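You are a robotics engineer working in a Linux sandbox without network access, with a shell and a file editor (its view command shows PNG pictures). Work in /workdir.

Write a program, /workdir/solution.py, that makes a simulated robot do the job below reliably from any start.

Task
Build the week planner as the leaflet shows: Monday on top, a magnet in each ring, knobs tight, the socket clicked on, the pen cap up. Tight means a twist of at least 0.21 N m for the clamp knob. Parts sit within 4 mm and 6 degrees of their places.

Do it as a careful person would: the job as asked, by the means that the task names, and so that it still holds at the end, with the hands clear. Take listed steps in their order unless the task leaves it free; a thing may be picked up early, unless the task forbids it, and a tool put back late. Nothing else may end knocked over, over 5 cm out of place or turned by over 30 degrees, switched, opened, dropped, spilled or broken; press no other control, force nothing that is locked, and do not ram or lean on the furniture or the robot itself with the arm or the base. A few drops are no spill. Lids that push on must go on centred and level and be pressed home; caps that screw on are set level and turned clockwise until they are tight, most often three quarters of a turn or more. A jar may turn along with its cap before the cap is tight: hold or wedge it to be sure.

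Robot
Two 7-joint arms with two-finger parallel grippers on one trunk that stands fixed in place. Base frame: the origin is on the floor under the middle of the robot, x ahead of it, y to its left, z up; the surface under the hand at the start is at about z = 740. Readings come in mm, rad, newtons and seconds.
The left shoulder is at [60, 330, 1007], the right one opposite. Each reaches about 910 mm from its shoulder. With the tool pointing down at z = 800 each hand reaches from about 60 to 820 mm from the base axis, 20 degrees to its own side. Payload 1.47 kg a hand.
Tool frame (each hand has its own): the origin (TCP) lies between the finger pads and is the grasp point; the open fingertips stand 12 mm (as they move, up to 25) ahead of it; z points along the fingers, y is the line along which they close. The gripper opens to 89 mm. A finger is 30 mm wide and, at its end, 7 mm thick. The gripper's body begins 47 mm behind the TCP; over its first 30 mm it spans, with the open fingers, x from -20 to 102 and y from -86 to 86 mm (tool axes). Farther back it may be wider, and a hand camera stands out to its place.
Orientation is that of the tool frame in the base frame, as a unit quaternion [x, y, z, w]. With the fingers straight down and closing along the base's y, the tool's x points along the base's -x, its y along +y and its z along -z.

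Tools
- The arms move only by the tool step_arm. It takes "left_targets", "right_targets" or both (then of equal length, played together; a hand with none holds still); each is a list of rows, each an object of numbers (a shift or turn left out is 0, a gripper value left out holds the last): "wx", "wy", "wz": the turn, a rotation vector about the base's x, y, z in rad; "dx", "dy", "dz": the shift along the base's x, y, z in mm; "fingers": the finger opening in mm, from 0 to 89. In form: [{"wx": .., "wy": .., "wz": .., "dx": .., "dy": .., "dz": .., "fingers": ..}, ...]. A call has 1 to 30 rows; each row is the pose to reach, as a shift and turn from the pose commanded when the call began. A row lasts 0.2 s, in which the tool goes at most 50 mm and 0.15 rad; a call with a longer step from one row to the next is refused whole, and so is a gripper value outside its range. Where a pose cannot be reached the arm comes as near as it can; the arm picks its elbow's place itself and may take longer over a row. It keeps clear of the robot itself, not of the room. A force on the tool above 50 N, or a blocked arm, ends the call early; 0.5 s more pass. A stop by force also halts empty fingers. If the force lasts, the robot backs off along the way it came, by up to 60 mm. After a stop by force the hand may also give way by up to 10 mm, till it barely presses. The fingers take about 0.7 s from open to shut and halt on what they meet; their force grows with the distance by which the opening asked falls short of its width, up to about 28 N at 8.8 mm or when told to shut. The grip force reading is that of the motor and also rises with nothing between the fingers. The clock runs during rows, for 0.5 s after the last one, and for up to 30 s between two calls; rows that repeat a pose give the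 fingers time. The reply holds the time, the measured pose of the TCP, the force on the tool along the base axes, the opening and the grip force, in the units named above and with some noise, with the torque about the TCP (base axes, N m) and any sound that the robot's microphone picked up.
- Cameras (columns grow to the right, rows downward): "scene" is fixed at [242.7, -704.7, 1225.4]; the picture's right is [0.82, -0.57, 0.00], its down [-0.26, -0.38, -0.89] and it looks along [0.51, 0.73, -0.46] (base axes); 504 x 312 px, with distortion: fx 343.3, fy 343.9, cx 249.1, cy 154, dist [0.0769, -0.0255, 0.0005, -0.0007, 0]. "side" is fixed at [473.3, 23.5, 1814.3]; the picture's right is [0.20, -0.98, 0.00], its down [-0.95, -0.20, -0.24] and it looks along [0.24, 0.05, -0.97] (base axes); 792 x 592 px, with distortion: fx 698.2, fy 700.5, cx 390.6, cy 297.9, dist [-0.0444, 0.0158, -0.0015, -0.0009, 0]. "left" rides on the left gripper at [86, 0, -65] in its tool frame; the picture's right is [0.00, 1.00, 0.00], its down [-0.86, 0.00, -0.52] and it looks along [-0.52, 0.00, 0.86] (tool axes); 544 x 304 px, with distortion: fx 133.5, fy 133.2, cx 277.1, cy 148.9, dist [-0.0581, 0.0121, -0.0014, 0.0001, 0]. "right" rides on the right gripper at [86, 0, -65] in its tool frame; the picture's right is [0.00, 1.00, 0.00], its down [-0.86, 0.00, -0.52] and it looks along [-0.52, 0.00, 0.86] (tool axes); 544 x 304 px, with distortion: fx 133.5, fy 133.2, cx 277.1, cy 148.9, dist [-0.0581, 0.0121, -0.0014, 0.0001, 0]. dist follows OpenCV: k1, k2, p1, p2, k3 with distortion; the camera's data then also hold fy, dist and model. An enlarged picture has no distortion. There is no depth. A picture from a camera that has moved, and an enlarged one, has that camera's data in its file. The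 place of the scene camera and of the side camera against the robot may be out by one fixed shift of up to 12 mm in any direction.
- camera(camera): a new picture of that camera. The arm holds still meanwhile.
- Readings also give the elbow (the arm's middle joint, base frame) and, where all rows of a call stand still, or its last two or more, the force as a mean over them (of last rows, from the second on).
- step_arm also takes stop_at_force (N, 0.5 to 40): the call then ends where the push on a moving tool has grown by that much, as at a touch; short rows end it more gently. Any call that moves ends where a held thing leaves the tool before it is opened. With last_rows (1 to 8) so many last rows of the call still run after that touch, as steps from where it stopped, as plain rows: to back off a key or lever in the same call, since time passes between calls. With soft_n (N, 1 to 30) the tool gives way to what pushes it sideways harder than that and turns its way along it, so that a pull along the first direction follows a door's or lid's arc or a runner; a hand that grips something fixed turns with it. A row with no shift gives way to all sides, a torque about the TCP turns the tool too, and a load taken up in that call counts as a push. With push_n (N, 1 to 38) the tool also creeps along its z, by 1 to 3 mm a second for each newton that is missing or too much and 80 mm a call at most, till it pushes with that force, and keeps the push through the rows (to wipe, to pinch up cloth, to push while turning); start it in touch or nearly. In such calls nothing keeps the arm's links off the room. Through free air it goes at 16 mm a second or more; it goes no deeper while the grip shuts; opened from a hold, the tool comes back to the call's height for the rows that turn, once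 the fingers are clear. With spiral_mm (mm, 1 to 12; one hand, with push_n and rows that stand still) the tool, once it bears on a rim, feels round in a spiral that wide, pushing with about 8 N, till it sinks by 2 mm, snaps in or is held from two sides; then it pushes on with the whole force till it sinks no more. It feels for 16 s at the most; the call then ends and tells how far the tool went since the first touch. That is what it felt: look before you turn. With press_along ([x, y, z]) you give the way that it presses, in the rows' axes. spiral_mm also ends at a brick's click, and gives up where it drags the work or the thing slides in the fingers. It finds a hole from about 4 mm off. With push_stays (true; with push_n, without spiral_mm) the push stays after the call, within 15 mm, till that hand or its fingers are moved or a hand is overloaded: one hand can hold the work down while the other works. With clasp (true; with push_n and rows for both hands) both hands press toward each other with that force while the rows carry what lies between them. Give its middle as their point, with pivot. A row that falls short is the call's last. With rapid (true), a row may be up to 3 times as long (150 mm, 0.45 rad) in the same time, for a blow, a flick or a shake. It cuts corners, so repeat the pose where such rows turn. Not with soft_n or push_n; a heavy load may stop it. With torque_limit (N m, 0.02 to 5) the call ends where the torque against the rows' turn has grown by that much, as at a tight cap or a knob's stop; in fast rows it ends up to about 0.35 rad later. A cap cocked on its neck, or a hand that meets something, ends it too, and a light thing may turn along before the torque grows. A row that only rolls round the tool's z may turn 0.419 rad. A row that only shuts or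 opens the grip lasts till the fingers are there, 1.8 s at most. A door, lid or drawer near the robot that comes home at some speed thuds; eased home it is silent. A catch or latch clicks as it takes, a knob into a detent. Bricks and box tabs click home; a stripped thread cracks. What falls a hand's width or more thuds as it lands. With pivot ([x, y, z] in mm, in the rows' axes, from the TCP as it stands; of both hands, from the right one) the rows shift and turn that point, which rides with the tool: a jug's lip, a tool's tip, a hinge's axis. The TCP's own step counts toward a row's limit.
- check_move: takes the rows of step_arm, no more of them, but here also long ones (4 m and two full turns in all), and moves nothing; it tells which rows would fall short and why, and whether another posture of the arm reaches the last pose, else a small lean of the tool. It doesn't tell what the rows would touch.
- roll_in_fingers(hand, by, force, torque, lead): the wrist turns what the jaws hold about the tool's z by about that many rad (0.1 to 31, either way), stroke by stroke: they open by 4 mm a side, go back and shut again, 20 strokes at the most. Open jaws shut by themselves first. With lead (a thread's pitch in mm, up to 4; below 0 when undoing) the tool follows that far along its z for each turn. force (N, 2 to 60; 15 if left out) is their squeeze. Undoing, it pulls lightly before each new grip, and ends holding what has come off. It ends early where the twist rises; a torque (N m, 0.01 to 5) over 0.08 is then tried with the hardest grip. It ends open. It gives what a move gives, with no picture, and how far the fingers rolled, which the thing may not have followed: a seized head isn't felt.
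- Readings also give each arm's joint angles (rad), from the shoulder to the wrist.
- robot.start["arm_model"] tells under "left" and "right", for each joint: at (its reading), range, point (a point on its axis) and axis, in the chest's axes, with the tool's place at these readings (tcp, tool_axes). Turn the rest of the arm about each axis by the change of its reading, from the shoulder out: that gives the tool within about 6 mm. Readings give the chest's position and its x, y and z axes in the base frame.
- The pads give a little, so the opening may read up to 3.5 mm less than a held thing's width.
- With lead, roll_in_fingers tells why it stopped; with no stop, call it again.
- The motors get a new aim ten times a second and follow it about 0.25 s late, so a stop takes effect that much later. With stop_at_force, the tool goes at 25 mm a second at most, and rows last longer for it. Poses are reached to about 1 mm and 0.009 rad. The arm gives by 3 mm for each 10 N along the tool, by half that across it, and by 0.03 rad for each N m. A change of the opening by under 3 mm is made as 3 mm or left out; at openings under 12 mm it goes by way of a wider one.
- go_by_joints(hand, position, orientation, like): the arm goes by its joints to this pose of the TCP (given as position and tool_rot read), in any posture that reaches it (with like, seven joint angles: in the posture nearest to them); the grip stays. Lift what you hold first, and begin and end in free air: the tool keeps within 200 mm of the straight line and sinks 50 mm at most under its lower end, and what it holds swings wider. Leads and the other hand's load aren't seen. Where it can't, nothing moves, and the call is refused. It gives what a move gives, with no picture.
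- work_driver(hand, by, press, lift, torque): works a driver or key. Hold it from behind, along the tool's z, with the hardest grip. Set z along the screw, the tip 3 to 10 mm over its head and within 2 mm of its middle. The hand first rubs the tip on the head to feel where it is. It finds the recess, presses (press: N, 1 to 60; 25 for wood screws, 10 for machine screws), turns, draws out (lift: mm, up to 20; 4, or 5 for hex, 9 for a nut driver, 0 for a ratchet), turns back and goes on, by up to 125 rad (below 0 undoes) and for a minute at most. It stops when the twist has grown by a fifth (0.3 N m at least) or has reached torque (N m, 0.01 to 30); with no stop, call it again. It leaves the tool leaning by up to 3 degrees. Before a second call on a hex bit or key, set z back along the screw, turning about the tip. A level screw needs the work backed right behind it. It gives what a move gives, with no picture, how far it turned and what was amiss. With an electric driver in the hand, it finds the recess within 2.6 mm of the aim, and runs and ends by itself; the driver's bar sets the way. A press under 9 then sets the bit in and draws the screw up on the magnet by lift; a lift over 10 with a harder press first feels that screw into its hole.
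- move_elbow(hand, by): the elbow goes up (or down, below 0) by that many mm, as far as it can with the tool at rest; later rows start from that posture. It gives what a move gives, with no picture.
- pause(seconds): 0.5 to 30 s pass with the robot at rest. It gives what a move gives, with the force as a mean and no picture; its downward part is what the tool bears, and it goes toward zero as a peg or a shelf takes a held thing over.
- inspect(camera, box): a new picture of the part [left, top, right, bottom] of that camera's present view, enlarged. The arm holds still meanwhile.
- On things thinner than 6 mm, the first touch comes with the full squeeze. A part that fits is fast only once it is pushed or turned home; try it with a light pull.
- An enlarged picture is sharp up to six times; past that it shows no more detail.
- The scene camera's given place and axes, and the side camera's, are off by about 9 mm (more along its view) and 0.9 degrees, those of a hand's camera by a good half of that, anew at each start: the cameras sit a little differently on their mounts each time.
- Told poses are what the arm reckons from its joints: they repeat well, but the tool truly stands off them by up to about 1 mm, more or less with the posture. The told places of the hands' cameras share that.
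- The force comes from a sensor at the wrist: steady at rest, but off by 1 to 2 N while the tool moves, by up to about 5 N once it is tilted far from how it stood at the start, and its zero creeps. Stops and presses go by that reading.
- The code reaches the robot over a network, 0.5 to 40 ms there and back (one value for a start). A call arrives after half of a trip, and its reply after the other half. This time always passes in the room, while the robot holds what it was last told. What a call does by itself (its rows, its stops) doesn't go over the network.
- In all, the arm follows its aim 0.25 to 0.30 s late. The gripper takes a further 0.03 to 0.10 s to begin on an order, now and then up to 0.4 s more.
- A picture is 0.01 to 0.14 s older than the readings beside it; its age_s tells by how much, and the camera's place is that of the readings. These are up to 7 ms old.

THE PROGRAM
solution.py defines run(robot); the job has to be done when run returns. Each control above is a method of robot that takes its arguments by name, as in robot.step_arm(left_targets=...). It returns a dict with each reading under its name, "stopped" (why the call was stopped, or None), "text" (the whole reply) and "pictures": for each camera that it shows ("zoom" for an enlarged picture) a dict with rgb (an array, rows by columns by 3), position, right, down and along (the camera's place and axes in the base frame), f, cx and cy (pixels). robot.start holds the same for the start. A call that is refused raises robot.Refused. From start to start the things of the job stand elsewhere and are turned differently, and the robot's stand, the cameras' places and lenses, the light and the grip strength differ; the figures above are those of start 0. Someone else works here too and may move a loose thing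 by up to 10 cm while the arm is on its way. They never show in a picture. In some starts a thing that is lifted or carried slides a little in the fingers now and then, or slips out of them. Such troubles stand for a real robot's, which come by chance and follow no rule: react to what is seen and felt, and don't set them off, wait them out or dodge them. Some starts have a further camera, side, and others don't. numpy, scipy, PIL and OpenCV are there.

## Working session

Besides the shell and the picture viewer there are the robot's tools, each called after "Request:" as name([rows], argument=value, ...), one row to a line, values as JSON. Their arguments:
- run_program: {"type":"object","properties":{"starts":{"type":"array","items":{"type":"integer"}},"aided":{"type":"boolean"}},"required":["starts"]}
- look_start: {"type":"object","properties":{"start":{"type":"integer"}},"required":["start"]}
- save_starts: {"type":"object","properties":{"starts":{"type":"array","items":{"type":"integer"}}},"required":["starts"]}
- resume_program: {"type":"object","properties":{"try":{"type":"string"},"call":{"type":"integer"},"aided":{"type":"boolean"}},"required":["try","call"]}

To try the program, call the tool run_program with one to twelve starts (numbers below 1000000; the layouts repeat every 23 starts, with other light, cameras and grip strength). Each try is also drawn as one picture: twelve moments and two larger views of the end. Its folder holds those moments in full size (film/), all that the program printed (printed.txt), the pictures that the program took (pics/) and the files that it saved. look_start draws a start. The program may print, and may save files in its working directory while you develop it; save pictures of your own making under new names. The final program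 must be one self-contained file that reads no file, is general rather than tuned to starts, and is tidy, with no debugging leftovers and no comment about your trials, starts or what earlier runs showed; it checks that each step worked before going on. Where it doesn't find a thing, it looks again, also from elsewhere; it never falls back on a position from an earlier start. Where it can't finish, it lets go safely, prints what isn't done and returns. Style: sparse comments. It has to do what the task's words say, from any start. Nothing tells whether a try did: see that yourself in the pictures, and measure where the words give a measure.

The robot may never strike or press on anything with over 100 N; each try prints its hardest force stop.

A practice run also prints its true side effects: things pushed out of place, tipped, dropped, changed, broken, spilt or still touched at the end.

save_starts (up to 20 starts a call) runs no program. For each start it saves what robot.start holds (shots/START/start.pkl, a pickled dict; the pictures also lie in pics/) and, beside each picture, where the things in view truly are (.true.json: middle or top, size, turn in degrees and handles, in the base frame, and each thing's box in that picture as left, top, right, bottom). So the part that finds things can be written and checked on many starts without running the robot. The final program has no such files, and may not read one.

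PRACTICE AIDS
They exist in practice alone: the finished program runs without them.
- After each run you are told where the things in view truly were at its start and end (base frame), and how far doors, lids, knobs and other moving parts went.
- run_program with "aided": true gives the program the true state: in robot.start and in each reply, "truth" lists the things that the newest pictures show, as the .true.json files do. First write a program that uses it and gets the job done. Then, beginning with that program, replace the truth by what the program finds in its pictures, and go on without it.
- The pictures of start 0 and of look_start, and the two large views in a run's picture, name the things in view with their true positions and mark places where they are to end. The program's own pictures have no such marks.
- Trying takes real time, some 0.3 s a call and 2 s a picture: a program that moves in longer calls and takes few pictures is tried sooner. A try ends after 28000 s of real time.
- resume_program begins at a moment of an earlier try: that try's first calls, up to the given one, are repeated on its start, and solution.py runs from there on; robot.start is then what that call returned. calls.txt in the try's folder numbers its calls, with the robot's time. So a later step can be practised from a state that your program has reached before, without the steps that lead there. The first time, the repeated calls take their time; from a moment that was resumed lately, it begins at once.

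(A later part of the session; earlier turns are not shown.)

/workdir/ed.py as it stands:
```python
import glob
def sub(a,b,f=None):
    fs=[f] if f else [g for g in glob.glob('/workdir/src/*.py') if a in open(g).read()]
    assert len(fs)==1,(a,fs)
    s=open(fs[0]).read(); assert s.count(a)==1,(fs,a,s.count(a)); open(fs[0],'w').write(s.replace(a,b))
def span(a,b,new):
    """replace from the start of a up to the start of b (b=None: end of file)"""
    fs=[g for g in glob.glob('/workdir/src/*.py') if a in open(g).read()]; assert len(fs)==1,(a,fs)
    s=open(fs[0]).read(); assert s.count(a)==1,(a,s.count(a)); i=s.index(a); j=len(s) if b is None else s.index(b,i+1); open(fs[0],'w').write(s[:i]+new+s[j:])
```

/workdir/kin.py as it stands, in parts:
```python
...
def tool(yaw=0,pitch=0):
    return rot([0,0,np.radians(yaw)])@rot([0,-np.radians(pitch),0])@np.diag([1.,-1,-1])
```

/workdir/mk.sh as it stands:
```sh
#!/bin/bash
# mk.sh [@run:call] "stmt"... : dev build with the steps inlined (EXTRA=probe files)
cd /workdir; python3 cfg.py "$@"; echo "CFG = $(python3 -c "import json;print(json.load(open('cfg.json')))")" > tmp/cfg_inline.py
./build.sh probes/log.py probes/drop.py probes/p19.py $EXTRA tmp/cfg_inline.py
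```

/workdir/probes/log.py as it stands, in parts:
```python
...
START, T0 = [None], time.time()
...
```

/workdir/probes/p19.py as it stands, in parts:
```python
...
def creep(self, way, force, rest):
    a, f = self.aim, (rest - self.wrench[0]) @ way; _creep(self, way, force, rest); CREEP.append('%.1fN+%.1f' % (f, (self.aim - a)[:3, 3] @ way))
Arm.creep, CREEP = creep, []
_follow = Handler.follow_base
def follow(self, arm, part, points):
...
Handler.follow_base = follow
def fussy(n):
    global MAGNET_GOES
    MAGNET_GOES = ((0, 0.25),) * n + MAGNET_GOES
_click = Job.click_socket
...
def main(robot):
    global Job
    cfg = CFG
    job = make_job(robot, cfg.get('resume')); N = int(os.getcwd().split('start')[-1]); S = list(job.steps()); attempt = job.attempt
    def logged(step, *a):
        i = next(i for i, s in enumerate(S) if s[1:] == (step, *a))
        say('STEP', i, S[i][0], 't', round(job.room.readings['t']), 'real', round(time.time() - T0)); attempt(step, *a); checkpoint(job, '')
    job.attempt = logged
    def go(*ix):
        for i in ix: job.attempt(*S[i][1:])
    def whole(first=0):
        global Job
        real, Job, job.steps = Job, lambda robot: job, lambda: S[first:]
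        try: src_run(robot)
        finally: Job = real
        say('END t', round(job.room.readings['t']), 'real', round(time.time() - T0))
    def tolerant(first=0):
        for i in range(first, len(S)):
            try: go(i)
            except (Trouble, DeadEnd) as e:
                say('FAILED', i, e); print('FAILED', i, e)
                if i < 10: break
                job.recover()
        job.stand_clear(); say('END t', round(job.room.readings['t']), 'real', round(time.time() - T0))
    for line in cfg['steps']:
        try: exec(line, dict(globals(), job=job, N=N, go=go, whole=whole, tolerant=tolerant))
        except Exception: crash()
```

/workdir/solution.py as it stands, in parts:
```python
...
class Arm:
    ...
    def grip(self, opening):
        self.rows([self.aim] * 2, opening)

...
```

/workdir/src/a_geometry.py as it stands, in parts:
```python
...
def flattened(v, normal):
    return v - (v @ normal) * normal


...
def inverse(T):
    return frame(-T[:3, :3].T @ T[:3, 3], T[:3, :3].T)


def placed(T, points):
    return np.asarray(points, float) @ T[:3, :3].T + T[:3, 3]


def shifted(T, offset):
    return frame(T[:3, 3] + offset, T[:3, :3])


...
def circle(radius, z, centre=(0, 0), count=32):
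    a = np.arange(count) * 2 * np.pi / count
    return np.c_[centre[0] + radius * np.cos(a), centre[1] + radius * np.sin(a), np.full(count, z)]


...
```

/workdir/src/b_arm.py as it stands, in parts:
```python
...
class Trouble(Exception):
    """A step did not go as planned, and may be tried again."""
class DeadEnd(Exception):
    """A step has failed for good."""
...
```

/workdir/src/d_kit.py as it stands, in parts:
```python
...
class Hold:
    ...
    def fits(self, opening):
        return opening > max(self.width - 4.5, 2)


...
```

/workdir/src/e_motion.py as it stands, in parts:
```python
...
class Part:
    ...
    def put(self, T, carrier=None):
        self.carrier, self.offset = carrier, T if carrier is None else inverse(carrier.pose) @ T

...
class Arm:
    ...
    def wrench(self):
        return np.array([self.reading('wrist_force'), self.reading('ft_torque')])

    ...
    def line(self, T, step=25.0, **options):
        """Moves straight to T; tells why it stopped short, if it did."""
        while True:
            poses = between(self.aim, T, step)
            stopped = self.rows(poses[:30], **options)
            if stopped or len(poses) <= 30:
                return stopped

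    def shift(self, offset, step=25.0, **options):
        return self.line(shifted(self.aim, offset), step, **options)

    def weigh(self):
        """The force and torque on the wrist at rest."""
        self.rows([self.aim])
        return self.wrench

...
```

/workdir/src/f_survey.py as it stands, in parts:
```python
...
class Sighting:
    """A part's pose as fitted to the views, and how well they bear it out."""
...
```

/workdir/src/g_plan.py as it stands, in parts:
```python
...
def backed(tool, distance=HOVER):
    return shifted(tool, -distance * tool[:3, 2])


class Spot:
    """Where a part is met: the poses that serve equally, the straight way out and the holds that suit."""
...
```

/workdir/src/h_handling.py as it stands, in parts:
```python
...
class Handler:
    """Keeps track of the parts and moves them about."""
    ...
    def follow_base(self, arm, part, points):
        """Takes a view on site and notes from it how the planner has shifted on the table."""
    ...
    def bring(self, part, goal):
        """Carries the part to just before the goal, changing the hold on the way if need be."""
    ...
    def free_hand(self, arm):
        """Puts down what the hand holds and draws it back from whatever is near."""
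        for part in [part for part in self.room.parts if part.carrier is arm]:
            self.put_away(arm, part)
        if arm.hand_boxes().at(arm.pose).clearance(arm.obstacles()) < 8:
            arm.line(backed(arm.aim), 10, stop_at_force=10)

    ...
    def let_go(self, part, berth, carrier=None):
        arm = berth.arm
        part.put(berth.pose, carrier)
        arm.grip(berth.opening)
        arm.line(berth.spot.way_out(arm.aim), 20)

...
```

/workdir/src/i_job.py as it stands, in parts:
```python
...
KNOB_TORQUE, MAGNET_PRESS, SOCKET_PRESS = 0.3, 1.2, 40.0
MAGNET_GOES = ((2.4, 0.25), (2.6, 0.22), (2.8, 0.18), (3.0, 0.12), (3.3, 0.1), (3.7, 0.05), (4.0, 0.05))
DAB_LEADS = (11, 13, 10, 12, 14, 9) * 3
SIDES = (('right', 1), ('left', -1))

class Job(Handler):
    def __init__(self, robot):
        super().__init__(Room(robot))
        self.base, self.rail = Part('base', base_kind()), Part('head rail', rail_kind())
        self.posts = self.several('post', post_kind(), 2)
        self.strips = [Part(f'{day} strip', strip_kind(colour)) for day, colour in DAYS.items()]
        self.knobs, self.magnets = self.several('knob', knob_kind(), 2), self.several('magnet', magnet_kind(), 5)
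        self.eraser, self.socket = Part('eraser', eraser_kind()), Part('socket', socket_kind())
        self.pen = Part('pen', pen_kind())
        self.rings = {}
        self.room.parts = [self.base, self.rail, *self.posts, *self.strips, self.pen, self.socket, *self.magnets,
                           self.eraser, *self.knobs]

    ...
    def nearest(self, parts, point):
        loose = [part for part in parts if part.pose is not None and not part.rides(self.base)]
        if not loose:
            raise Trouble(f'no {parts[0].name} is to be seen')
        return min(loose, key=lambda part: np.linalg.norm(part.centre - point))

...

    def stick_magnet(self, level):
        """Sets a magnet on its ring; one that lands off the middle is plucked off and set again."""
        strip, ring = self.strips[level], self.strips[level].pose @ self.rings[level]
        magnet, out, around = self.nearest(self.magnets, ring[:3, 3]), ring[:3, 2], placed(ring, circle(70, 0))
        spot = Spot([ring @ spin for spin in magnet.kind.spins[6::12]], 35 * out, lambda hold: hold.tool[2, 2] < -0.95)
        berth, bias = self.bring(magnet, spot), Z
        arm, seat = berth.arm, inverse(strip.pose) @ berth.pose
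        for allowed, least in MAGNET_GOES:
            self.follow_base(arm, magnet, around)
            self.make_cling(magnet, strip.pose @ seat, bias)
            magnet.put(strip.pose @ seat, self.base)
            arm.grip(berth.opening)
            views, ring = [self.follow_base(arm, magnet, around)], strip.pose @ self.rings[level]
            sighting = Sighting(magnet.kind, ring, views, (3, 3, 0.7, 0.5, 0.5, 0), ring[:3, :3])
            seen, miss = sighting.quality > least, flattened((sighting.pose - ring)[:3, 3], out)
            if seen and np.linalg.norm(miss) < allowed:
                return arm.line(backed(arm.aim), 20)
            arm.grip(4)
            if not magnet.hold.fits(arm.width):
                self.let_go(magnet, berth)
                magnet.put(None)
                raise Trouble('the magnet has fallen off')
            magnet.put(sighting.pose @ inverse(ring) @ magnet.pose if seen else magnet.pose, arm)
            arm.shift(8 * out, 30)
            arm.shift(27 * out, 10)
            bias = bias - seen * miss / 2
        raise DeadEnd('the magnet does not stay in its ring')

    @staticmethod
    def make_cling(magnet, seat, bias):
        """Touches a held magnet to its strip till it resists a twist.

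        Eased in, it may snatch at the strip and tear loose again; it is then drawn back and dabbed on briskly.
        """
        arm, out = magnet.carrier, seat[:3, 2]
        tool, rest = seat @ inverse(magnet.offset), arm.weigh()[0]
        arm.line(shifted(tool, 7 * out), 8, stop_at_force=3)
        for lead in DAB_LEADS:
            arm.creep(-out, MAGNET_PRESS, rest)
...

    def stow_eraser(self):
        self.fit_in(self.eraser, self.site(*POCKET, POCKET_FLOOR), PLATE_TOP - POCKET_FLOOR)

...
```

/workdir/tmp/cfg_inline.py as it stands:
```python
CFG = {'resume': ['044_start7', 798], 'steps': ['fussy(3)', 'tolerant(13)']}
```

```bash
cd /workdir && grep -E "MAGNET|TROUBLE|STEP|CRASH|~|END|CONFIRM|socket" -A1 runs/057*/dev.txt | grep -E "MAGNET|TROUBLE|STEP|CRASH|~|END|CONFIRM|socket|see magnet" | cut -c1-150 | ./sq | sed 's/^[^ ]* //;s/ s 0.*mm [0-9.]* d/ d/;s/\(see magnet.*\]\) \[.*/\1/' | head -90
```

```text
STEP 13 the Monday magnet t 1303 real 1
MAGNET 4 0.1N+12.0 [-11.4 -0.5 -1.1] t90 base true[0.2 0.2 0] y-90 t0
see magnet [5] q 0.15 d [0.56 0.83 -1.1]
MAGNET 4 0.2N+10.4 1.1N+0.8 [-12.5 -0.5 -2.1] t90 base true[0 0 0] y-90 t0
see magnet [7] q 0.17 d [0.36 -0.28 -2.06]
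MAGNET 4 0.1N+8.8 0.7N+0.8 [-11.4 -1.5 -1.1] t90 base true[-0.3 0.2 0] y-90 t0
see magnet [9] q 0.20 d [0.6 -1.19 -1.73]
MAGNET 4 0.2N+8.8 -0.3N+1.6 [-12.4 -2.5 -1.1] t89 base true[0.7 0.4 0] y-90 t0
see magnet [11] q 0.20 d [0.79 -2.65 -1.08]
MAGNET 4 0.4N+6.4 0.9N+1.6 [-11.9 -4.5 -0.1] t90 base true[-1.3 0.8 0] y-90 t0
see magnet [13] q 0.20 d [0.11 -3.08 -0.4]
MAGNET 4 0.4N+9.6 2.6N+0.0 2.0N+0.0 1.4N+0.0 [-12 -5.5 -2.1] t90 base true[-0.5 0.5 0] y-90 t0
see magnet [15] q 0.27 d [0.12 -3.84 -1.79]
TROUBLE the magnet does not cling
see magnet [17] q 0.10 d [0 0.14 0]
MAGNET 4 0.4N+4.8 2.5N+0.0 2.1N+0.0 1.3N+0.0 1.5N+0.0 2.7N+0.0 2.1N+0.0 1.5N+0.0 2.2N+0.0 1.6N+0.0 1.3N+0.0 1.5N+0.0 1.4N+0.0 1.7N+0.0 1.1N+0
MAGNET 4 -0.3N+9.6 [-10.9 0.5 -0.1] t90 base true[0.6 0.6 0] y-91 t0
see magnet [43] q 0.16 d [0.21 -0.94 -0.45]
MAGNET 4 0.0N+8.0 0.4N+1.6 [-11.7 1.5 -2.1] t90 base true[-0.8 0.8 0] y-91 t0
see magnet [45] q 0.20 d [0.43 -0.19 -1.61]
MAGNET 4 -0.1N+8.0 [-11 2.5 -2.1] t90 base true[-0.3 0.8 0] y-91 t0
see magnet [47] q 0.23 d [0.35 0.52 -1.49]
MAGNET 4 0.2N+7.2 -0.2N+1.6 2.0N+0.0 [-11.8 1.5 -4.1] t89 base true[0.3 0 0] y-91 t0
see magnet [49] q 0.27 d [0.69 0.1 -4.94]
TROUBLE the magnet does not cling
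see magnet [51] q 0.11 d [-0.92 -0.16 -0.8]
MAGNET 4 0.1N+7.2 3.1N+0.0 3.0N+0.0 2.4N+0.0 2.0N+0.0 2.5N+0.0 2.9N+0.0 2.2N+0.0 3.5N+0.0 3.3N+0.0 2.1N+0.0 2.7N+0.0 3.0N+0.0 3.0N+0.0 2.3N+0
MAGNET 4 -0.1N+9.6 3.2N+0.0 [-10.8 -1.5 -3.1] t91 base true[0.2 0.6 0] y-91 t0
see magnet [67] q 0.52 d [-0.21 -0.26 -3.48]
MAGNET 4 -0.2N+10.4 [-11.8 -1.5 0.9] t91 base true[0.4 0.8 0] y-91 t0
see magnet [69] q 0.51 d [-0.08 0.1 -0.1]
MAGNET 4 0.2N+8.0 2.7N+0.0 2.3N+0.0 2.8N+0.0 2.1N+0.0 2.8N+0.0 3.1N+0.0 3.0N+0.0 [-12 0.5 1.9] t90 base true[-0.6 0.1 0] y-90 t0
see magnet [71] q 0.49 d [0.35 -0.94 0.26]
MAGNET 4 0.0N+8.0 2.4N+0.0 1.8N+0.0 [-12.2 -0.5 1.9] t89 base true[-1.1 0.9 0] y-90 t0
see magnet [73] q 0.50 d [0.11 0.05 0.48]
STEP 14 the Tuesday magnet t 2047 real 1304
MAGNET 3 -0.2N+10.4 [-11 -0.5 -1] t90 base true[-0.5 1.1 0] y-90 t0
see magnet [79] q 0.36 d [-0.11 0.01 -0.32]
MAGNET 3 -0.0N+8.8 [-11 -0.5 -1] t91 base true[0.2 1 0] y-90 t0
see magnet [81] q 0.39 d [0.13 -0.59 -0.3]
TROUBLE the magnet does not cling
see magnet [83] q 0.23 d [-0.48 0.01 0.32]
MAGNET 3 -0.1N+8.8 2.8N+0.0 4.4N+0.0 3.7N+0.0 1.8N+0.0 3.9N+0.0 3.8N+0.0 3.4N+0.0 3.3N+0.0 4.0N+0.0 1.7N+0.0 3.8N+0.0 2.6N+0.0 2.5N+0.0 2.6N+
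MAGNET 3 0.0N+12.0 3.4N+0.0 1.2N+0.8 4.3N+0.0 3.5N+0.0 2.4N+0.0 3.8N+0.0 2.4N+0.0 [-12 -1.5 -3] t91 base true[0.2 1.3 0] y-91 t0
see magnet [99] q 0.39 d [0.23 -0.85 -2.28]
MAGNET 3 -0.2N+8.8 3.6N+0.0 4.2N+0.0 2.3N+0.0 2.9N+0.0 [-11 2.5 -2] t90 base true[0.2 1.2 0] y-91 t0
see magnet [101] q 0.44 d [0.21 1.91 -2.37]
TROUBLE the magnet does not cling
see magnet [103] q 0.08 d [0.39 -0.01 -0.2]
MAGNET 3 0.1N+7.2 0.5N+1.6 2.8N+0.0 3.3N+0.0 1.8N+0.0 2.3N+0.0 2.6N+0.0 1.8N+0.0 3.2N+0.0 4.0N+0.0 2.4N+0.0 1.8N+0.0 2.1N+0.0 1.9N+0.0 2.3N+0
MAGNET 3 0.1N+10.4 [-12 0.5 -1] t90 base true[0.4 0.6 0] y-90 t0
see magnet [119] q 0.33 d [0.06 -0.54 -0.91]
MAGNET 3 0.1N+8.0 1.1N+1.6 2.4N+0.0 2.0N+0.0 4.0N+0.0 2.5N+0.0 3.5N+0.0 3.9N+0.0 3.4N+0.0 [-11 0.5 -3] t91 base true[0 0.6 0] y
see magnet [121] q 0.40 d [0.12 0.61 -3.25]
MAGNET 3 0.1N+8.0 2.4N+0.0 [-11 1.5 0] t91 base true[0.2 0.5 0] y-90 t0
see magnet [123] q 0.39 d [0.25 0.29 -0.15]
MAGNET 3 0.2N+6.4 0.3N+1.6 1.1N+0.8 [-12 -0.5 1] t91 base true[-0.1 0.9 0] y-90 t0
see magnet [125] q 0.40 d [0.27 -0.61 0.76]
STEP 15 the Wednesday magnet t 2737 real 2373
~ step_arm stopped in row 12 (right hand): the held thing left the tool; the commanded pose is now the measured one
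TROUBLE the right arm was stopped on its way
MAGNET 2 0.1N+10.4 2.7N+0.0 [-11.3 0.5 -0.2] t90 base true[0.1 0.8 0] y-90 t0
see magnet [143] q 0.44 d [-0.39 0.52 -0.3]
MAGNET 2 0.1N+7.2 0.7N+1.6 [-11.8 -0.5 0.8] t91 base true[-0.6 1.6 0] y-90 t0
see magnet [145] q 0.46 d [-0.43 0.03 0.29]
MAGNET 2 0.2N+5.6 0.5N+1.6 [-11.5 0.5 1.8] t91 base true[-0.5 0.6 0] y-90 t0
see magnet [147] q 0.46 d [-0.44 0.72 1.32]
MAGNET 2 -0.1N+5.6 0.4N+0.8 [-10.8 -0.5 -0.2] t90 base true[-0.4 0.8 0] y-90 t0
see magnet [149] q 0.46 d [-0.19 -1.03 -1.05]
STEP 16 the Thursday magnet t 2903 real 2562
TROUBLE the magnet does not cling
see magnet [155] q 0.07 d [-0.22 -0.02 0.15]
TROUBLE the magnet is not where it was
MAGNET 1 0.3N+10.4 -2.5N+2.4 1.2N+0.0 -0.7N+0.8 0.2N+3.2 1.0N+1.6 1.9N+0.0 -1.5N+1.6 0.5N+1.6 4.3N+0.0 2.4N+0.0 2.3N+0.0 1.0N+1.6 3.4N+0.0 2.
MAGNET 1 0.0N+12.0 [-12.3 0.4 -0.1] t91 base true[0.7 -0.5 0.7] y-92 t0
see magnet [174] q 0.52 d [0.12 0.56 -0.67]
MAGNET 1 0.1N+4.8 -2.7N+4.0 [-11.6 -1.6 -0.1] t90 base true[-1.4 0.4 0.7] y-93 t0
see magnet [176] q 0.53 d [-0.07 -0.59 0.03]
MAGNET 1 0.2N+7.2 [-10.8 0.4 0.9] t90 base true[0.6 1.3 0.7] y-93 t0
see magnet [178] q 0.50 d [0.55 2.08 0.05]
MAGNET 1 0.2N+6.4 2.7N+0.0 [-13.5 -36.6 60.9] t90 base true[-0.3 -0.5 0.7] y-93 t0
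see magnet [180] q 0.02 d [0.18 2.52 3.19]
TROUBLE the magnet has fallen off
TROUBLE the magnet is out of reach
TROUBLE the magnet is out of reach
TROUBLE the magnet is out of reach
TROUBLE the magnet is out of reach
TROUBLE the magnet is out of reach
TROUBLE the magnet is out of reach
STEP 17 the Friday magnet t 3504 real 3212
```

```bash
cd /workdir
for r in 035 036 037 038 040 041; do echo == $r; sed -n '/def stick_magnet/,/def stow_eraser/p' runs/${r}_*/solution.py 2>/dev/null | grep -n "grip(" | head -4| cut -c1-140; done; grep -h "held" runs/057*/dev.txt | cut -c1-30 | tr '\n' ' '; grep -h "MAGNET 1" runs/057*/dev.txt | cut -c1-330 | ./sq; grep -c . runs/057*/dev.txt
```

```text
== 035
20:            arm.grip(berth.opening)
26:        arm.grip(19)
28:            arm.grip(opening)
35:            arm.grip(4)
== 036
20:            arm.grip(berth.opening)
26:        arm.grip(19)
28:            arm.grip(opening)
35:            arm.grip(4)
== 037
15:            arm.grip(19)
16:            arm.grip(berth.opening)
24:            arm.grip(4)
== 038
15:            arm.grip(19)
16:            arm.grip(berth.opening)
24:            arm.grip(4)
== 040
== 041
14:            arm.grip(berth.opening)
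21:            arm.grip(4)
54:            arm.grip(berth.opening)
61:            arm.grip(4)
[809]   held 15.3 true[-0.2  0 [1158]   held 14.7 true[ 0.1   [1421]   held 15.3 true[-0.1   [1572]   held 15.3 true[1.2 0. [1778]   held 15.3 true[0.3 0. [2056]   held 14.7 true[0.9 1. [2216]   held 15.3 true[ 0.3   [2217]   ~ step_arm stopped in [2258]   held 15.3 true[-0.5 - [2377]   held 14.7 true[2.  0. [2608]   held 14.7 true[ 2.2 - [3145]   held 32.7 true[-0.4   [3177]   held 70.8 true[-0.2   [3313]   held 70.8 true[-0.6   [3439]   held 70.8 true[ 0.5   [3563]   held 70.8 true[ 0.2   [3800]   held 71.1 true[ 0.2   [3931]   held 71.1 true[ 0.3   [4082]   held 71.1 true[ 0.1   [4224]   held 70.8 true[ 0.3   [4385]   held 26.1  [4460]   held 15.6 true[ 0.1 - [2617] MAGNET 1 0.3N+10.4 -2.5N+2.4 1.2N+0.0 -0.7N+0.8 0.2N+3.2 1.0N+1.6 1.9N+0.0 -1.5N+1.6 0.5N+1.6 4.3N+0.0 2.4N+0.0 2.3N+0.0 1.0N+1.6 3.4N+0.0 2.0N+0.0 2.0N+0.0 1.2N+0.8 4.1N+0.0 [-48.5 3.4 1.9] t91 base true[1.5 -0.5 0.7] y-92 t0
[2638] MAGNET 1 0.0N+12.0 [-12.3 0.4 -0.1] t91 base true[0.7 -0.5 0.7] y-92 t0
[2664] MAGNET 1 0.1N+4.8 -2.7N+4.0 [-11.6 -1.6 -0.1] t90 base true[-1.4 0.4 0.7] y-93 t0
[2683] MAGNET 1 0.2N+7.2 [-10.8 0.4 0.9] t90 base true[0.6 1.3 0.7] y-93 t0
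[2706] MAGNET 1 0.2N+6.4 2.7N+0.0 [-13.5 -36.6 60.9] t90 base true[-0.3 -0.5 0.7] y-93 t0
834
```

```bash
cd /workdir && for r in 047 048 049; do echo == $r; sed -n '/^def trials/,/^CFG/p' runs/${r}_*/solution.py | cut -c1-200 | tail -22; grep -E "TRIAL|MAGNET|TROUBLE" runs/${r}_*/dev.txt | cut -c1-200 | ./sq | sed 's/^[^ ]* //'; done; sed -n '/^def magnet_kind/,/^def /p' bak/src_09/d_kit.py; sed -n '/^def magnet_kind/,/^def /p' src/d_kit.py
```

```text
== 047
    def detach(how):
        arm.creep(-out, 0.5, 10, rest[0]); a, rec = arm.aim, []
        foot = (a @ magnet.offset)[:3, 3]
        for k in range(1, 7):
            if how == 'twist': arm.line(turned(a, about(out, 1.0 * k), foot))
            if how == 'peel': arm.line(turned(a, about(Z, 1.0 * k), foot + 11 * Y))
            if how == 'down': arm.line(shifted(a, -1.3 * k * Z))
            f, t = arm.wrench - rest; rec.append('%.1f/%.2f' % (np.linalg.norm(f), np.linalg.norm(t)))
            if np.linalg.norm(t) > 0.6 or np.linalg.norm(f) > 12: break
        arm.line(a, 2); r = pull(); say('TRIAL    ', how, *rec, *r); return r[0] == 'no'
    arm.line(shifted(seated, 8 * out), 8, stop_at_force=3)
    arm.creep(-out, 1.2, 20, rest[0]); touch = arm.aim
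    a = st(); r = pull(); say('TRIAL first', a, *r); ways = itertools.cycle(['down', 'twist', 'peel'])
    for near, end in plan:
        if r[0] == 'CLING' and not any(detach(next(ways)) for _ in range(3)): break
        arm.line(shifted(touch, 28 * out), 8)
        arm.line(shifted(touch, near * out), 12)
        if end is not None: arm.line(shifted(touch, end * out), 30)
        a = st(); arm.creep(-out, 1.2, 20, rest[0]); b = st(); lat = (arm.pose - arm.aim)[1:3, 3].round(1), (arm.wrench - rest)[0, 1:].round(1)
        r = pull(); say('TRIAL', near, end, a, b, *lat, *r)
    arm.picture(); say('TRIAL base', truly(job.base), truly(magnet))
CFG = {'resume': ['044_start7', 798], 'steps': ['trials(job,4,[(10,None),(10,1),(10,3)]*7)']}
TRIAL first -2.6:1.6 no 5.0:-0.1
TRIAL 10 None 6.6:-0.1 -2.9:1.5 [0 -0.3] [-0.5 0.1] no 4.0:0.1
TRIAL 10 1 -1.9:0.2 -1.9:1.6 [-0.5 -0.3] [-0.2 0.1] no 5.2:-0.1
TRIAL 10 3 -0.2:0.1 -2.7:1.6 [0 -0.1] [-0.3 -0.2] no 4.8:0.1
TRIAL 10 None 7.0:0.2 -2.2:1.8 [-0.5 -0.1] [-0.5 0.3] no 5.2:0.2
TRIAL 10 1 -2.0:0.1 -2.4:1.5 [-0.4 -0.2] [0.2 0.2] no 5.2:0.2
TRIAL 10 3 -0.4:0.2 -2.2:1.6 [0.2 -0.1] [-0.3 0.1] no 5.0:0.4
TRIAL 10 None 6.6:0.4 -2.4:1.9 [-0.4 0] [-0.5 0.3] no 4.8:-0.1
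TRIAL 10 1 -2.2:0.6 -2.5:1.7 [-0.3 -0.1] [0.4 0.5] no 5.0:0.5
TRIAL 10 3 -0.5:0.5 -2.1:1.4 [-0.4 -0.1] [0.3 0.1] no 5.3:0.6
TRIAL 10 None 7.0:0.4 -1.8:1.6 [-0.4 -0.4] [-0.3 0.2] no 5.9:0.0
TRIAL 10 1 -1.9:0.2 -8.1:1.5 [0.2 0.2] [0.5 0.5] no -0.8:0.1
TRIAL 10 3 0.6:0.3 -7.8:1.2 [-0.1 0] [-0.5 0.4] no -0.5:0.0
TRIAL 10 None 6.6:0.1 -8.2:2.7 [-0.2 0.2] [0.2 0.2] no -1.7:0.0
TRIAL 10 1 -2.3:0.1 -8.1:1.7 [0 0.2] [0.4 0.4] no -0.2:0.0
TRIAL 10 3 -0.3:0.4 -8.2:2.3 [-0.2 0.1] [0 0.2] no -1.8:-0.1
TRIAL 10 None 6.5:0.5 -8.0:2.2 [-0.7 0.2] [0.4 0.1] no -0.8:-0.0
TRIAL 10 1 -1.8:0.2 -8.6:2.1 [-0.6 0] [0.9 0.2] no -2.1:-0.2
TRIAL 10 3 0.0:0.0 -8.1:1.6 [-0.4 -0.2] [-0.1 0.2] no -1.3:-0.4
TRIAL 10 None 6.2:-0.4 -8.7:2.5 [-0.1 0.1] [1.2 0.2] no -1.2:-0.4
TRIAL 10 1 -1.7:-0.3 -8.1:1.5 [-0.3 -0.1] [0.5 0] no -1.1:-0.4
TRIAL 10 3 -0.1:-0.1 -8.8:2.2 [-0.1 -0.1] [-0.1 0] no -1.8:-0.1
TRIAL base true[0 1 0] y-90 t0 true[-24.6 -2.2 -147.3] y103 t0
== 048
            if (arm.wrench - rest)[0] @ out < -1.5: return 'CLING', st()
        return 'no', st()
    arm.line(shifted(seated, 8 * out), 8, stop_at_force=3)
    rec = []
    for _ in range(20):
        arm.shift(-0.8 * out); rec.append(st())
        if (arm.wrench - rest)[0] @ out > 1.2: break
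    r = pull(); say('TRIAL level', level, *rec[3:], *r)
    if r[0] == 'CLING' and level < 2:
        rec = []
        for _ in range(8):
            arm.shift(0.8 * out); rec.append(st())
            if (arm.wrench - rest)[0] @ out > -0.7: break
        say('TRIAL   off', *rec)
    arm.creep(-out, 2, 20, rest[0]); arm.shift(-0.5 * out)
    rec = ['press', st(), tr()]
    magnet.put(berth.pose, job.base)
    for w in (19.5, 22.6, 26, 36):
        arm.grip(w); rec += ['| w%.1f' % arm.width, st(), tr()]
    say('TRIAL  ', *rec, len(LOG))
    arm.line(backed(arm.aim), 20)
CFG = {'resume': ['044_start7', 798], 'steps': ['trials(job,0)', 'trials(job,1)', 'trials(job,2)', 'trials(job,3)', 'trials(job,4)']}
TRIAL seat lean -0.50 w 19.5 2.3:1.0 2.0:1.8 1.9:1.8 1.6:4.2 shut 3.4:5.9 w 14.7
TRIAL level 0 4.3:-0.1 4.4:-0.1 3.4:-0.1 2.1:2.4 no 7.4:-0.1
TRIAL press 3.2:0.1 true[0.4 0.7 -0.6] y90 t88 | w20.7 3.2:-0.4 true[-7.8 1.4 -7.1] y95 t117 | w22.5 3.2:-0.4 true[-17.8 4.4 -28.1] y88 t180 | w26.4 3.1:-0.4 true[-17.8 4.4 -28.1] y88 t
TRIAL seat lean -0.00 w 19.2 4.9:0.1 4.9:-0.1 4.7:1.9 4.6:3.8 shut 6.1:7.6 w 14.7
TRIAL level 1 5.3:0.3 4.1:0.7 3.6:1.3 no 9.4:0.2
TRIAL press 4.1:1.9 true[1.4 -0.8 -1.2] y-94 t88 | w20.1 2.7:0.4 true[-3.7 -0.7 -0.9] y-91 t90 | w22.8 2.7:0.3 true[-3.7 -0.7 -0.9] y-91 t90 | w26.1 2.7:0.3 true[-3.7 -0.7 -0.9] y-91 t90 | w3
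TRIAL seat lean -0.00 w 18.9 6.0:0.0 4.9:0.2 4.6:1.5 4.4:2.5 shut 6.3:5.2 w 15.3
TRIAL level 2 4.2:-0.1 4.4:-0.0 3.4:0.3 2.5:0.9 2.1:2.1 no 7.1:-0.2
TRIAL press 2.0:2.1 true[-0.8 -1.3 1.2] y-90 t90 | w19.5 0.5:0.1 true[-2.9 -0.8 0.8] y-90 t90 | w22.8 0.6:0.1 true[-2.9 -0.8 0.8] y-90 t90 | w25.5 0.6:0.2 true[-2.9 -0.8 0.8] y-90 t90 | w3
TRIAL seat lean -0.00 w 18.9 5.3:-0.3 5.2:-0.1 4.9:1.7 4.8:2.5 shut 6.5:5.9 w 15.3
TRIAL level 3 4.9:0.1 3.9:0.1 3.1:0.5 2.6:0.7 2.3:1.5 no 7.8:0.2
TRIAL press 1.2:4.8 true[-0.5 1.4 -0.9] y90 t90 | w20.1 1.6:-0.0 true[-2.8 1.2 -1] y90 t90 | w22.8 1.7:0.0 true[-2.8 1.2 -1] y90 t90 | w26.1 1.6:0.0 true[-2.8 1.2 -1] y90 t90 | w36.
TRIAL seat lean 0.26 w 18.9 3.5:0.1 3.6:0.1 2.9:0.8 2.8:2.5 shut 4.3:4.7 w 15.3
TRIAL level 4 5.5:-0.2 4.2:0.1 3.6:0.7 2.8:1.2 CLING 6.1:-1.7
TRIAL press 1.4:4.2 true[0.6 -1.4 -0.5] y-91 t90 | w20.1 1.1:-0.0 true[-2.8 -1.9 -0.1] y-90 t90 | w22.8 1.2:-0.0 true[-2.8 -1.9 -0.1] y-90 t90 | w26.1 1.2:-0.1 true[-2.8 -1.9 -0.1] y-90 t90 
== 049
        if arm.width < 10: say('TRIAL lost'); break
        a, rec = arm.aim, []
        if how == 'pull':
            for _ in range(10):
                arm.shift(1.0 * out); f = (arm.wrench - rest)[0] @ out; rec.append(f)
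                if min(rec) < -1.5 and f > -0.7: break
            rec = ['%.1f' % min(rec), len(rec)]
        else:
            for k in range(1, 7):
                if how == 'twist': arm.line(turned(a, about(out, 2.0 * k), ring[:3, 3]))
                if how == 'peel': arm.line(turned(a, about(Z, 2.0 * k), ring[:3, 3] + 11 * Y))
                if how == 'down': arm.line(shifted(a, -1.2 * k * Z))
                f, t = arm.wrench - rest; rec.append('%.1f/%.2f' % (np.linalg.norm(f), np.linalg.norm(t)))
                if np.linalg.norm(t) > 0.6 or np.linalg.norm(f) > 20: break
            arm.line(a, 2); rec.append('CLINGS' if arm.creep(out, 1.5, 8) else 'free')
        arm.line(shifted(home, 4 * out), 2)
        arm.creep(-out, force, 19); p = st(); t0 = tr()
        arm.grip(opening); w, q = arm.width, st(); arm.grip(36)
        say('TRIAL', level, how, *rec, '|', force, opening, '|', p, t0, 'w%.1f' % w, q, tr())
        arm.line(shifted(arm.aim, 2 * out))
    arm.grip(36); arm.line(backed(home), 20); say('TRIAL base', tr(), truly(job.base))
CFG = {'resume': ['044_start7', 798], 'steps': ["trials(job,1,[('pull',3,18.5),('pull',3,17),('pull',1.5,18.5),('pull',3,36)]*4)", "trials(job,0,[('pull',3,18.5)]*8)", "trials(job,2,[('down',3,18.5),(
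MAGNET [-11.9 -0.5 0] tilt 90 yaw 90
TRIAL 1 pull -5.0 8 | 3 18.5 | 1.5:5.1 true[0.3 0.3 -0.9] y-90 t90 w18.9 1.5:0.3 true[-0.7 0.3 -2.9] y-89 t90
TRIAL 1 pull -6.9 10 | 3 17 | 2.5:3.3 true[-0.7 -0.7 -1.9] y-90 t90 w14.7 2.3:3.1 true[-0.7 -0.7 -1.9] y-90 t90
TRIAL 1 pull -4.7 8 | 1.5 18.5 | 2.9:2.1 true[-0.7 -0.7 -1.9] y-91 t89 w20.4 1.2:-0.3 true[-1.7 0.3 -2.9] y-89 t90
TRIAL 1 pull -4.0 7 | 3 36 | 2.8:3.5 true[-0.7 -0.7 -3.9] y-90 t89 w35.7 1.6:0.4 true[-0.7 0.3 -6.9] y-89 t90
TRIAL 1 pull -0.3 10 | 3 18.5 | 2.7:4.2 true[-0.7 0.3 -6.9] y-90 t89 w18.9 2.0:0.5 true[-0.7 -0.7 -6.9] y-90 t90
TRIAL 1 pull 0.4 10 | 3 17 | 2.0:4.8 true[0.3 -0.7 -7.9] y-91 t88 w16.8 2.0:0.5 true[-0.7 -0.7 -9.9] y-91 t89
TRIAL 1 pull -6.8 10 | 1.5 18.5 | 3.3:3.1 true[-0.7 0.3 -9.9] y-90 t89 w18.9 2.4:0.8 true[-1.7 0.3 -12.9] y-90 t90
TRIAL 1 pull -4.2 8 | 3 36 | 3.0:5.9 true[-0.7 -0.7 -11.9] y-90 t89 w36.0 3.1:0.6 true[-1.7 0.3 -13.9] y-90 t90
TRIAL 1 pull -0.8 10 | 3 18.5 | 3.1:4.3 true[-0.7 -0.7 -13.9] y-89 t91 w18.9 1.6:0.5 true[-0.7 -0.7 -15.9] y-90 t90
TRIAL lost
TRIAL base true[-0.7 -0.7 -24.9] y-90 t90 true[-1 5 0] y-90 t0
MAGNET [-13.1 -7.5 -6.1] tilt 104 yaw 79
TRIAL 0 pull -0.9 10 | 3 18.5 | -0.0:4.7 true[-1.8 -0.6 -5.1] y86 t95 w18.9 0.1:0.1 true[-2.8 -0.6 -6.1] y75 t104
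TRIAL 0 pull -0.6 10 | 3 18.5 | -0.5:4.4 true[-1.8 -0.6 -5.1] y85 t95 w18.9 -0.5:-0.0 true[-2.8 0.4 -6.1] y76 t102
TRIAL 0 pull -0.7 10 | 3 18.5 | -0.2:3.8 true[-1.8 -0.6 -4.1] y88 t92 w18.9 -1.4:-0.0 true[-1.8 -0.6 -4.1] y89 t92
TRIAL 0 pull -0.3 10 | 3 18.5 | -3.6:3.0 true[1.2 0.4 -2.1] y88 t92 w18.9 -4.9:-0.0 true[1.2 0.4 -4.1] y91 t89
TRIAL 0 pull -7.4 7 | 3 18.5 | -1.9:3.6 true[-0.8 -0.6 -4.1] y91 t89 w21.6 -4.3:0.8 true[-16.8 5.4 -28.1] y49 t180
TRIAL lost
TRIAL base true[-16.8 5.4 -28.1] y49 t180 true[-1 6 0] y-90 t0
MAGNET [-11.1 -6.5 -2.2] tilt 90 yaw 90
TRIAL 2 down 6.7/0.04 7.2/0.07 6.7/0.10 8.4/0.10 10.1/0.15 11.8/0.17 CLINGS | 3 18.5 | 1.2:3.3 true[1.1 0.2 -2.2] y-90 t89 w18.0 0.2:2.4 true[0.1 0.2 -5.2] y-90 t90
TRIAL 2 twist 6.1/0.18 6.9/0.16 7.6/0.19 5.7/0.16 5.7/0.12 5.6/0.15 CLINGS | 3 18.5 | 1.0:2.3 true[1.1 0.2 -4.2] y-90 t89 w18.0 0.3:0.1 true[1.1 0.2 -4.2] y-90 t89
TRIAL 2 peel 3.8/0.35 5.6/0.08 5.9/0.09 7.6/0.09 6.4/0.08 6.1/0.11 CLINGS | 3 18.5 | 0.7:3.5 true[1.1 0.2 -4.2] y-90 t89 w18.9 -0.5:0.4 true[0.1 0.2 -7.2] y-90 t90
TRIAL base true[0.1 0.2 -7.2] y-90 t90 true[-1 6 0] y-90 t0
MAGNET [-15 -6.5 -13] tilt 126 yaw 99
TRIAL base true[-3.8 -0.8 -13] y-81 t126 true[-1 6 0] y-90 t0
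MAGNET [-12.1 -5.5 -1.1] tilt 91 yaw 91
TRIAL 4 down 5.5/0.03 5.9/0.04 6.4/0.08 6.6/0.13 6.1/0.19 6.8/0.14 CLINGS | 3 18.5 | 0.5:4.1 true[3.2 0.1 -1.1] y-90 t89 w20.7 -0.9:0.7 true[0.2 0.1 -4.1] y-89 t91
TRIAL 4 down 6.4/0.10 7.1/0.09 9.3/0.14 9.9/0.17 11.2/0.20 12.5/0.24 CLINGS | 3 18.5 | 0.6:4.2 true[3.2 0.1 -4.1] y-90 t89 w16.5 0.5:3.5 true[-0.8 0.1 -4.1] y-89 t91
TRIAL 4 down 4.9/0.07 5.8/0.08 7.6/0.08 9.5/0.13 10.9/0.18 11.9/0.24 CLINGS | 3 18.5 | 0.3:4.2 true[3.2 0.1 -4.1] y-90 t89 w21.6 -0.6:0.4 true[-0.8 0.1 -4.1] y-89 t90
TRIAL base true[-0.8 0.1 -4.1] y-89 t90 true[0 6 0] y-89 t0
def magnet_kind():
    shape = Shape(1.5).cone((11, 11), (0, 3.4))
    for radii, heights in (((11, 6.9), (3.4, 6)), ((6.9, 6.9), (6, 16.7)), ((6.9, 8), (16.7, 18.6))):
        shape.cone(radii, heights, rims=(False, False))
    shape.cone((8, 8), (18.6, 22.6), rims=(False, True))
    kind = Kind(shape, 'red', [Z, (1, 0, -0.16)], True, 1).pinch(Y, 16, [(0, 0, 20)], -Z, 45, (11, 7, 4))
    for (lean, aside, height), roll in itertools.product(((0, 0, 6.6), (10, 2.7, 6.5), (15, -5, 8.4)), (0, 180)):
        tips = frame((aside, 0, height), about(Y, 180 + lean) @ about(Z, roll))
        kind.holds.append(Hold(tips @ frame(-fingertip(16) * Z), 16, 0.3 + lean / 50, seated=True))
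    kind.pinch(Y, 16, [(0, 0, 27)], -kind.ups[1], 15, (5, 3), 1.5)
    return kind.pinch(Y, 22, [(0, 0, 2)], Z, 60, (6,), 2.0)


def eraser_kind():
def magnet_kind():
    shape = Shape(1.5).cone((11, 11), (0, 3.4))
    for radii, heights in (((11, 6.9), (3.4, 6)), ((6.9, 6.9), (6, 16.7)), ((6.9, 8), (16.7, 18.6))):
        shape.cone(radii, heights, rims=(False, False))
    shape.cone((8, 8), (18.6, 22.6), rims=(False, True))
    kind = Kind(shape, 'red', [Z, (1, 0, -0.16)], True, 1).pinch(Y, 16, [(0, 0, 20)], -Z, 45, (11, 7, 4))
    kind.pinch(Y, 16, [(4.7, 0, 20)], about(Y, 10) @ -Z, 0, (11.5,), 0.1)
    kind.pinch(Y, 16, [(0, 0, 27)], -kind.ups[1], 15, (5, 3), 1.5)
    return kind.pinch(Y, 22, [(0, 0, 2)], Z, 60, (6,), 2.0)


def eraser_kind():
```

```bash
cd /workdir && cp -r src bak/src_11 && python3 - <<'E'
from ed import *
span('    def stick_magnet(self, level):','    def stow_eraser(self):','''    def stick_magnet(self, level):
        """Sets a magnet on its ring; one that settles off the middle is plucked off and set again."""
        strip, ring = self.strips[level], self.strips[level].pose @ self.rings[level]
        magnet, out, around = self.nearest(self.magnets, ring[:3, 3]), ring[:3, 2], placed(ring, circle(70, 0))
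        spot = Spot([ring @ spin for spin in magnet.kind.spins[6::12]], 35 * out, lambda hold: hold.tool[2, 2] < -0.95)
        berth = self.bring(magnet, spot)
        arm, seat = berth.arm, inverse(strip.pose) @ berth.pose
        for allowed, least in MAGNET_GOES:
            self.follow_base(arm, magnet, around)
            self.touch_on(magnet, strip.pose @ seat)
            magnet.put(strip.pose @ seat, self.base)
            arm.grip(berth.opening)
            views, ring = [self.follow_base(arm, magnet, around)], strip.pose @ self.rings[level]
            sighting = Sighting(magnet.kind, ring, views, (3, 3, 0.7, 0.5, 0.5, 0), ring[:3, :3])
            seen, miss = sighting.quality > least, flattened((sighting.pose - ring)[:3, 3], out)
            self.sag = np.clip(self.sag - seen * miss[2] / 3, 2, 7)
            if seen and np.linalg.norm(miss) < allowed:
                return arm.line(backed(arm.aim), 20)
            magnet.put(shifted(magnet.pose, seen * miss))
            arm.shift(flattened((magnet.pose @ magnet.hold.tool - arm.aim)[:3, 3], out), 5, stop_at_force=5)
            arm.grip(4)
            if not magnet.hold.fits(arm.width):
                self.let_go(magnet, berth)
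                magnet.put(None)
                raise Trouble('the magnet has fallen off')
            magnet.put(magnet.pose, arm)
            arm.shift(9 * out, 30)
        raise DeadEnd('the magnet does not stay in its ring')

    def touch_on(self, magnet, seat):
        """Touches a held magnet to its strip, eases the pressure and lifts it by as much as it may sag once let go."""
        arm, out = magnet.carrier, seat[:3, 2]
        arm.line(shifted(seat @ inverse(magnet.offset), 6 * out), 8, stop_at_force=3)
        arm.creep(-out, MAGNET_PRESS, arm.weigh()[0])
        arm.shift(1.2 * out)
        arm.shift(self.sag * Z, 1.5)

''')
sub("DAB_LEADS = (11, 13, 10, 12, 14, 9) * 3\n","")
sub("        self.rings = {}\n","        self.rings, self.sag = {}, 4.0\n")
s=open('probes/p19.py').read()
s=s.replace('''_follow = Handler.follow_base''','''_touch = Job.touch_on
def touch_on(self, magnet, seat):
    arm = magnet.carrier; f = arm.wrench[0]; _touch(self, magnet, seat)
    CREEP.append('sag %.1f F%s at%s' % (self.sag, (arm.wrench[0] - f).round(1), (magnet.pose - seat)[:3, 3].round(1)))
    if time.time() - T0 > LIMIT[0]: raise RuntimeError('time')
Job.touch_on, LIMIT = touch_on, [1e9]
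_follow = Handler.follow_base''')
s=s.replace("def fussy(n):\n    global MAGNET_GOES\n","def fussy(n, limit):\n    global MAGNET_GOES; LIMIT[0] = limit\n")
s=s.replace("    def tolerant(first=0):","""    def once(*ix):
        for i in ix:
            try: S[i][1](*S[i][2:])
            except (Trouble, DeadEnd): [job.free_hand(a) for a in job.room.arms]
    def tolerant(first=0):""").replace("tolerant=tolerant))","tolerant=tolerant, once=once))")
open('probes/p19.py','w').write(s)
E
./mk.sh @044_start7:798 "fussy(7,1500)" "once(16,17,13,15,14)"
```

```text
2439 solution.py
```

Request:
resume_program(try="044_start7", call=798, aided=true)

```text
start 7: the program ran to its end; ended at 1580 s after 281 calls; force stops 0; side effects: none; picture: runs/058_start7/film.png
truly, at the start (base frame, mm): planner base middle [699.0, 53.0, 760.0], turned -115.0 degrees; grooved post middle [714.0, -154.0, 751.0], turned -82.0 degrees; grooved post middle [696.0, -228.0, 751.0], turned -89.0 degrees; head rail middle [666.0, -284.0, 750.0], turned 4.0 degrees; day strip middle [729.0, 360.0, 759.0], turned -90.0 degrees; pin magnet middle [559.0, 146.0, 751.0], turned -70.0 degrees; day strip middle [553.0, 373.0, 755.0], turned -90.0 degrees; pin magnet middle [531.0, 94.0, 751.0], turned -107.0 degrees; day strip middle [787.0, 340.0, 743.0], turned -91.0 degrees; pin magnet middle [531.0, 46.0, 751.0], turned -88.0 degrees; day strip middle [573.0, 353.0, 743.0], turned -90.0 degrees; pin magnet middle [555.0, -9.0, 751.0], turned -87.0 degrees; day strip middle [671.0, 333.0, 759.0], turned -105.0 degrees; pin magnet middle [535.0, -97.0, 751.0], turned -76.0 degrees; planner pen middle [825.0, 320.0, 751.0], turned -180.0 degrees; mini eraser middle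 [879.0, -278.0, 753.0], turned -8.0 degrees
truly, at the end (base frame, mm): planner base middle [618.0, 21.0, 760.0], turned -88.0 degrees; grooved post middle [636.0, 137.0, 857.0], turned -89.0 degrees; grooved post middle [643.0, -93.0, 857.0], turned 92.0 degrees; head rail middle [639.0, 22.0, 944.0], turned 92.0 degrees; day strip middle [639.0, 23.0, 795.0], turned -88.0 degrees; pin magnet middle [583.0, 24.0, 767.0], turned -81.0 degrees; day strip middle [639.0, 23.0, 825.0], turned -88.0 degrees; pin magnet middle [499.0, 9.0, 749.0], turned 29.0 degrees; day strip middle [639.0, 21.0, 855.0], turned -88.0 degrees; pin magnet middle [584.0, 54.0, 758.0], turned -58.0 degrees; day strip middle [639.0, 21.0, 885.0], turned -88.0 degrees; pin magnet middle [572.0, -173.0, 752.0], turned -78.0 degrees; day strip middle [639.0, 21.0, 915.0], turned -88.0 degrees; pin magnet middle [515.0, 15.0, 752.0], turned -88.0 degrees; planner pen middle [825.0, 320.0, 751.0], turned -180.0 degrees; mini eraser middle [879.0, -278.0, 753.0], turned -8.0 degrees
```

```bash
cd /workdir && cat > mg.sh <<'E'
#!/bin/bash
grep -hE "MAGNET|TROUBLE|CRASH|~.*force" -A1 runs/$1*/dev.txt | grep -E "MAGNET|TROUBLE|CRASH|~.*force|see magnet" | cut -c1-170 | ./sq | sed 's/^[^ ]* //;s/ s 0.*mm [0-9.]* d/ d/;s/see magnet \[[0-9]*\]\(.*\]\) \[.*/@\1/;s/base true/b/;s/ t0$//;s/MAGNET//' | tr '\n' '#' | sed 's/#@/ |/g' | tr '#' '\n'
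E
chmod +x mg.sh; ./mg.sh 058
```

```text
 1 0.0N+7.2 sag 4.0 F[-0.2 0.3 -3.4] at[-0.1 0.2 2.3] [-11.9 0.5 2] t90 b[-0.2 -0.5 0] y-90 | q 0.52 d [-0.41 -0.15 1.33]
 1 0.0N+7.2 sag 3.5 F[0.2 0.1 -2.4] at[0.2 -0.1 2.9] [-11.8 -0.5 2] t90 b[0.4 -0.3 0] y-90 | q 0.55 d [-0.2 0.61 1.33]
 1 0.0N+5.6 sag 3.1 F[-0.1 0.1 -0.2] at[-1.5 -0.5 3.6] [-12 -1.4 0] t90 b[0.6 0.3 0] y-88 | q 0.54 d [-0.3 -0.15 -0.8]
 1 0.0N+6.4 sag 3.4 F[0 0 0.1] at[-0.9 -0.4 3.6] [-49.9 -5.4 -67] t100 b[0.3 -0.1 0] y-88 | q 0.02 d [0.14 -0.4 3.66]
TROUBLE the magnet has fallen off
 0 0.0N+6.4 sag 3.4 F[-0.4 0.2 -0.1] at[-0.6 0.1 3.5] [-44 0.6 -29.1] t100 b[-0.1 0 0] y-88 | q 0.01 d [0.11 0.6 3.96]
TROUBLE the magnet has fallen off
 4 0.0N+8.0 sag 3.4 F[-0.1 0 -0.8] at[0.7 -0.1 3.4] [-12.1 0.6 0.9] t90 b[-0.4 -0.1 0] y-88 | q 0.44 d [0.12 -0.22 -0.45]
 4 0.0N+9.6 sag 3.5 F[-0.1 -0.2 -0.2] at[2.3 -0.8 3.1] [-14.3 -1.4 -36.1] t101 b[-0.5 0.4 0] y-88 | q 0.01 d [-0.01 -1.65 1.67]
TROUBLE the magnet has fallen off
TROUBLE the magnet has slipped out
 3 0.0N+7.2 sag 3.5 F[0.1 0 -0.1] at[0 0.2 3.6] [-12 0.6 -3] t89 b[-0.7 -0.4 0] y-88 | q 0.37 d [0.06 -0.12 -2.97]
 3 0.0N+9.6 sag 4.5 F[-0.1 0.3 -0.3] at[2.7 -0.5 4.7] [-11 0.6 2] t89 b[-0.9 -0.2 0] y-88 | q 0.37 d [-0.2 -0.18 2.25]
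 3 0.0N+8.0 sag 3.8 F[-0.2 -0.2 -0.1] at[1.7 -0.3 3.9] [-53 1.6 -118] t180 b[-1 -0.5 0] y-88 | q 0.01 d [0 -1.86 -3.2]
TROUBLE the magnet has fallen off
```

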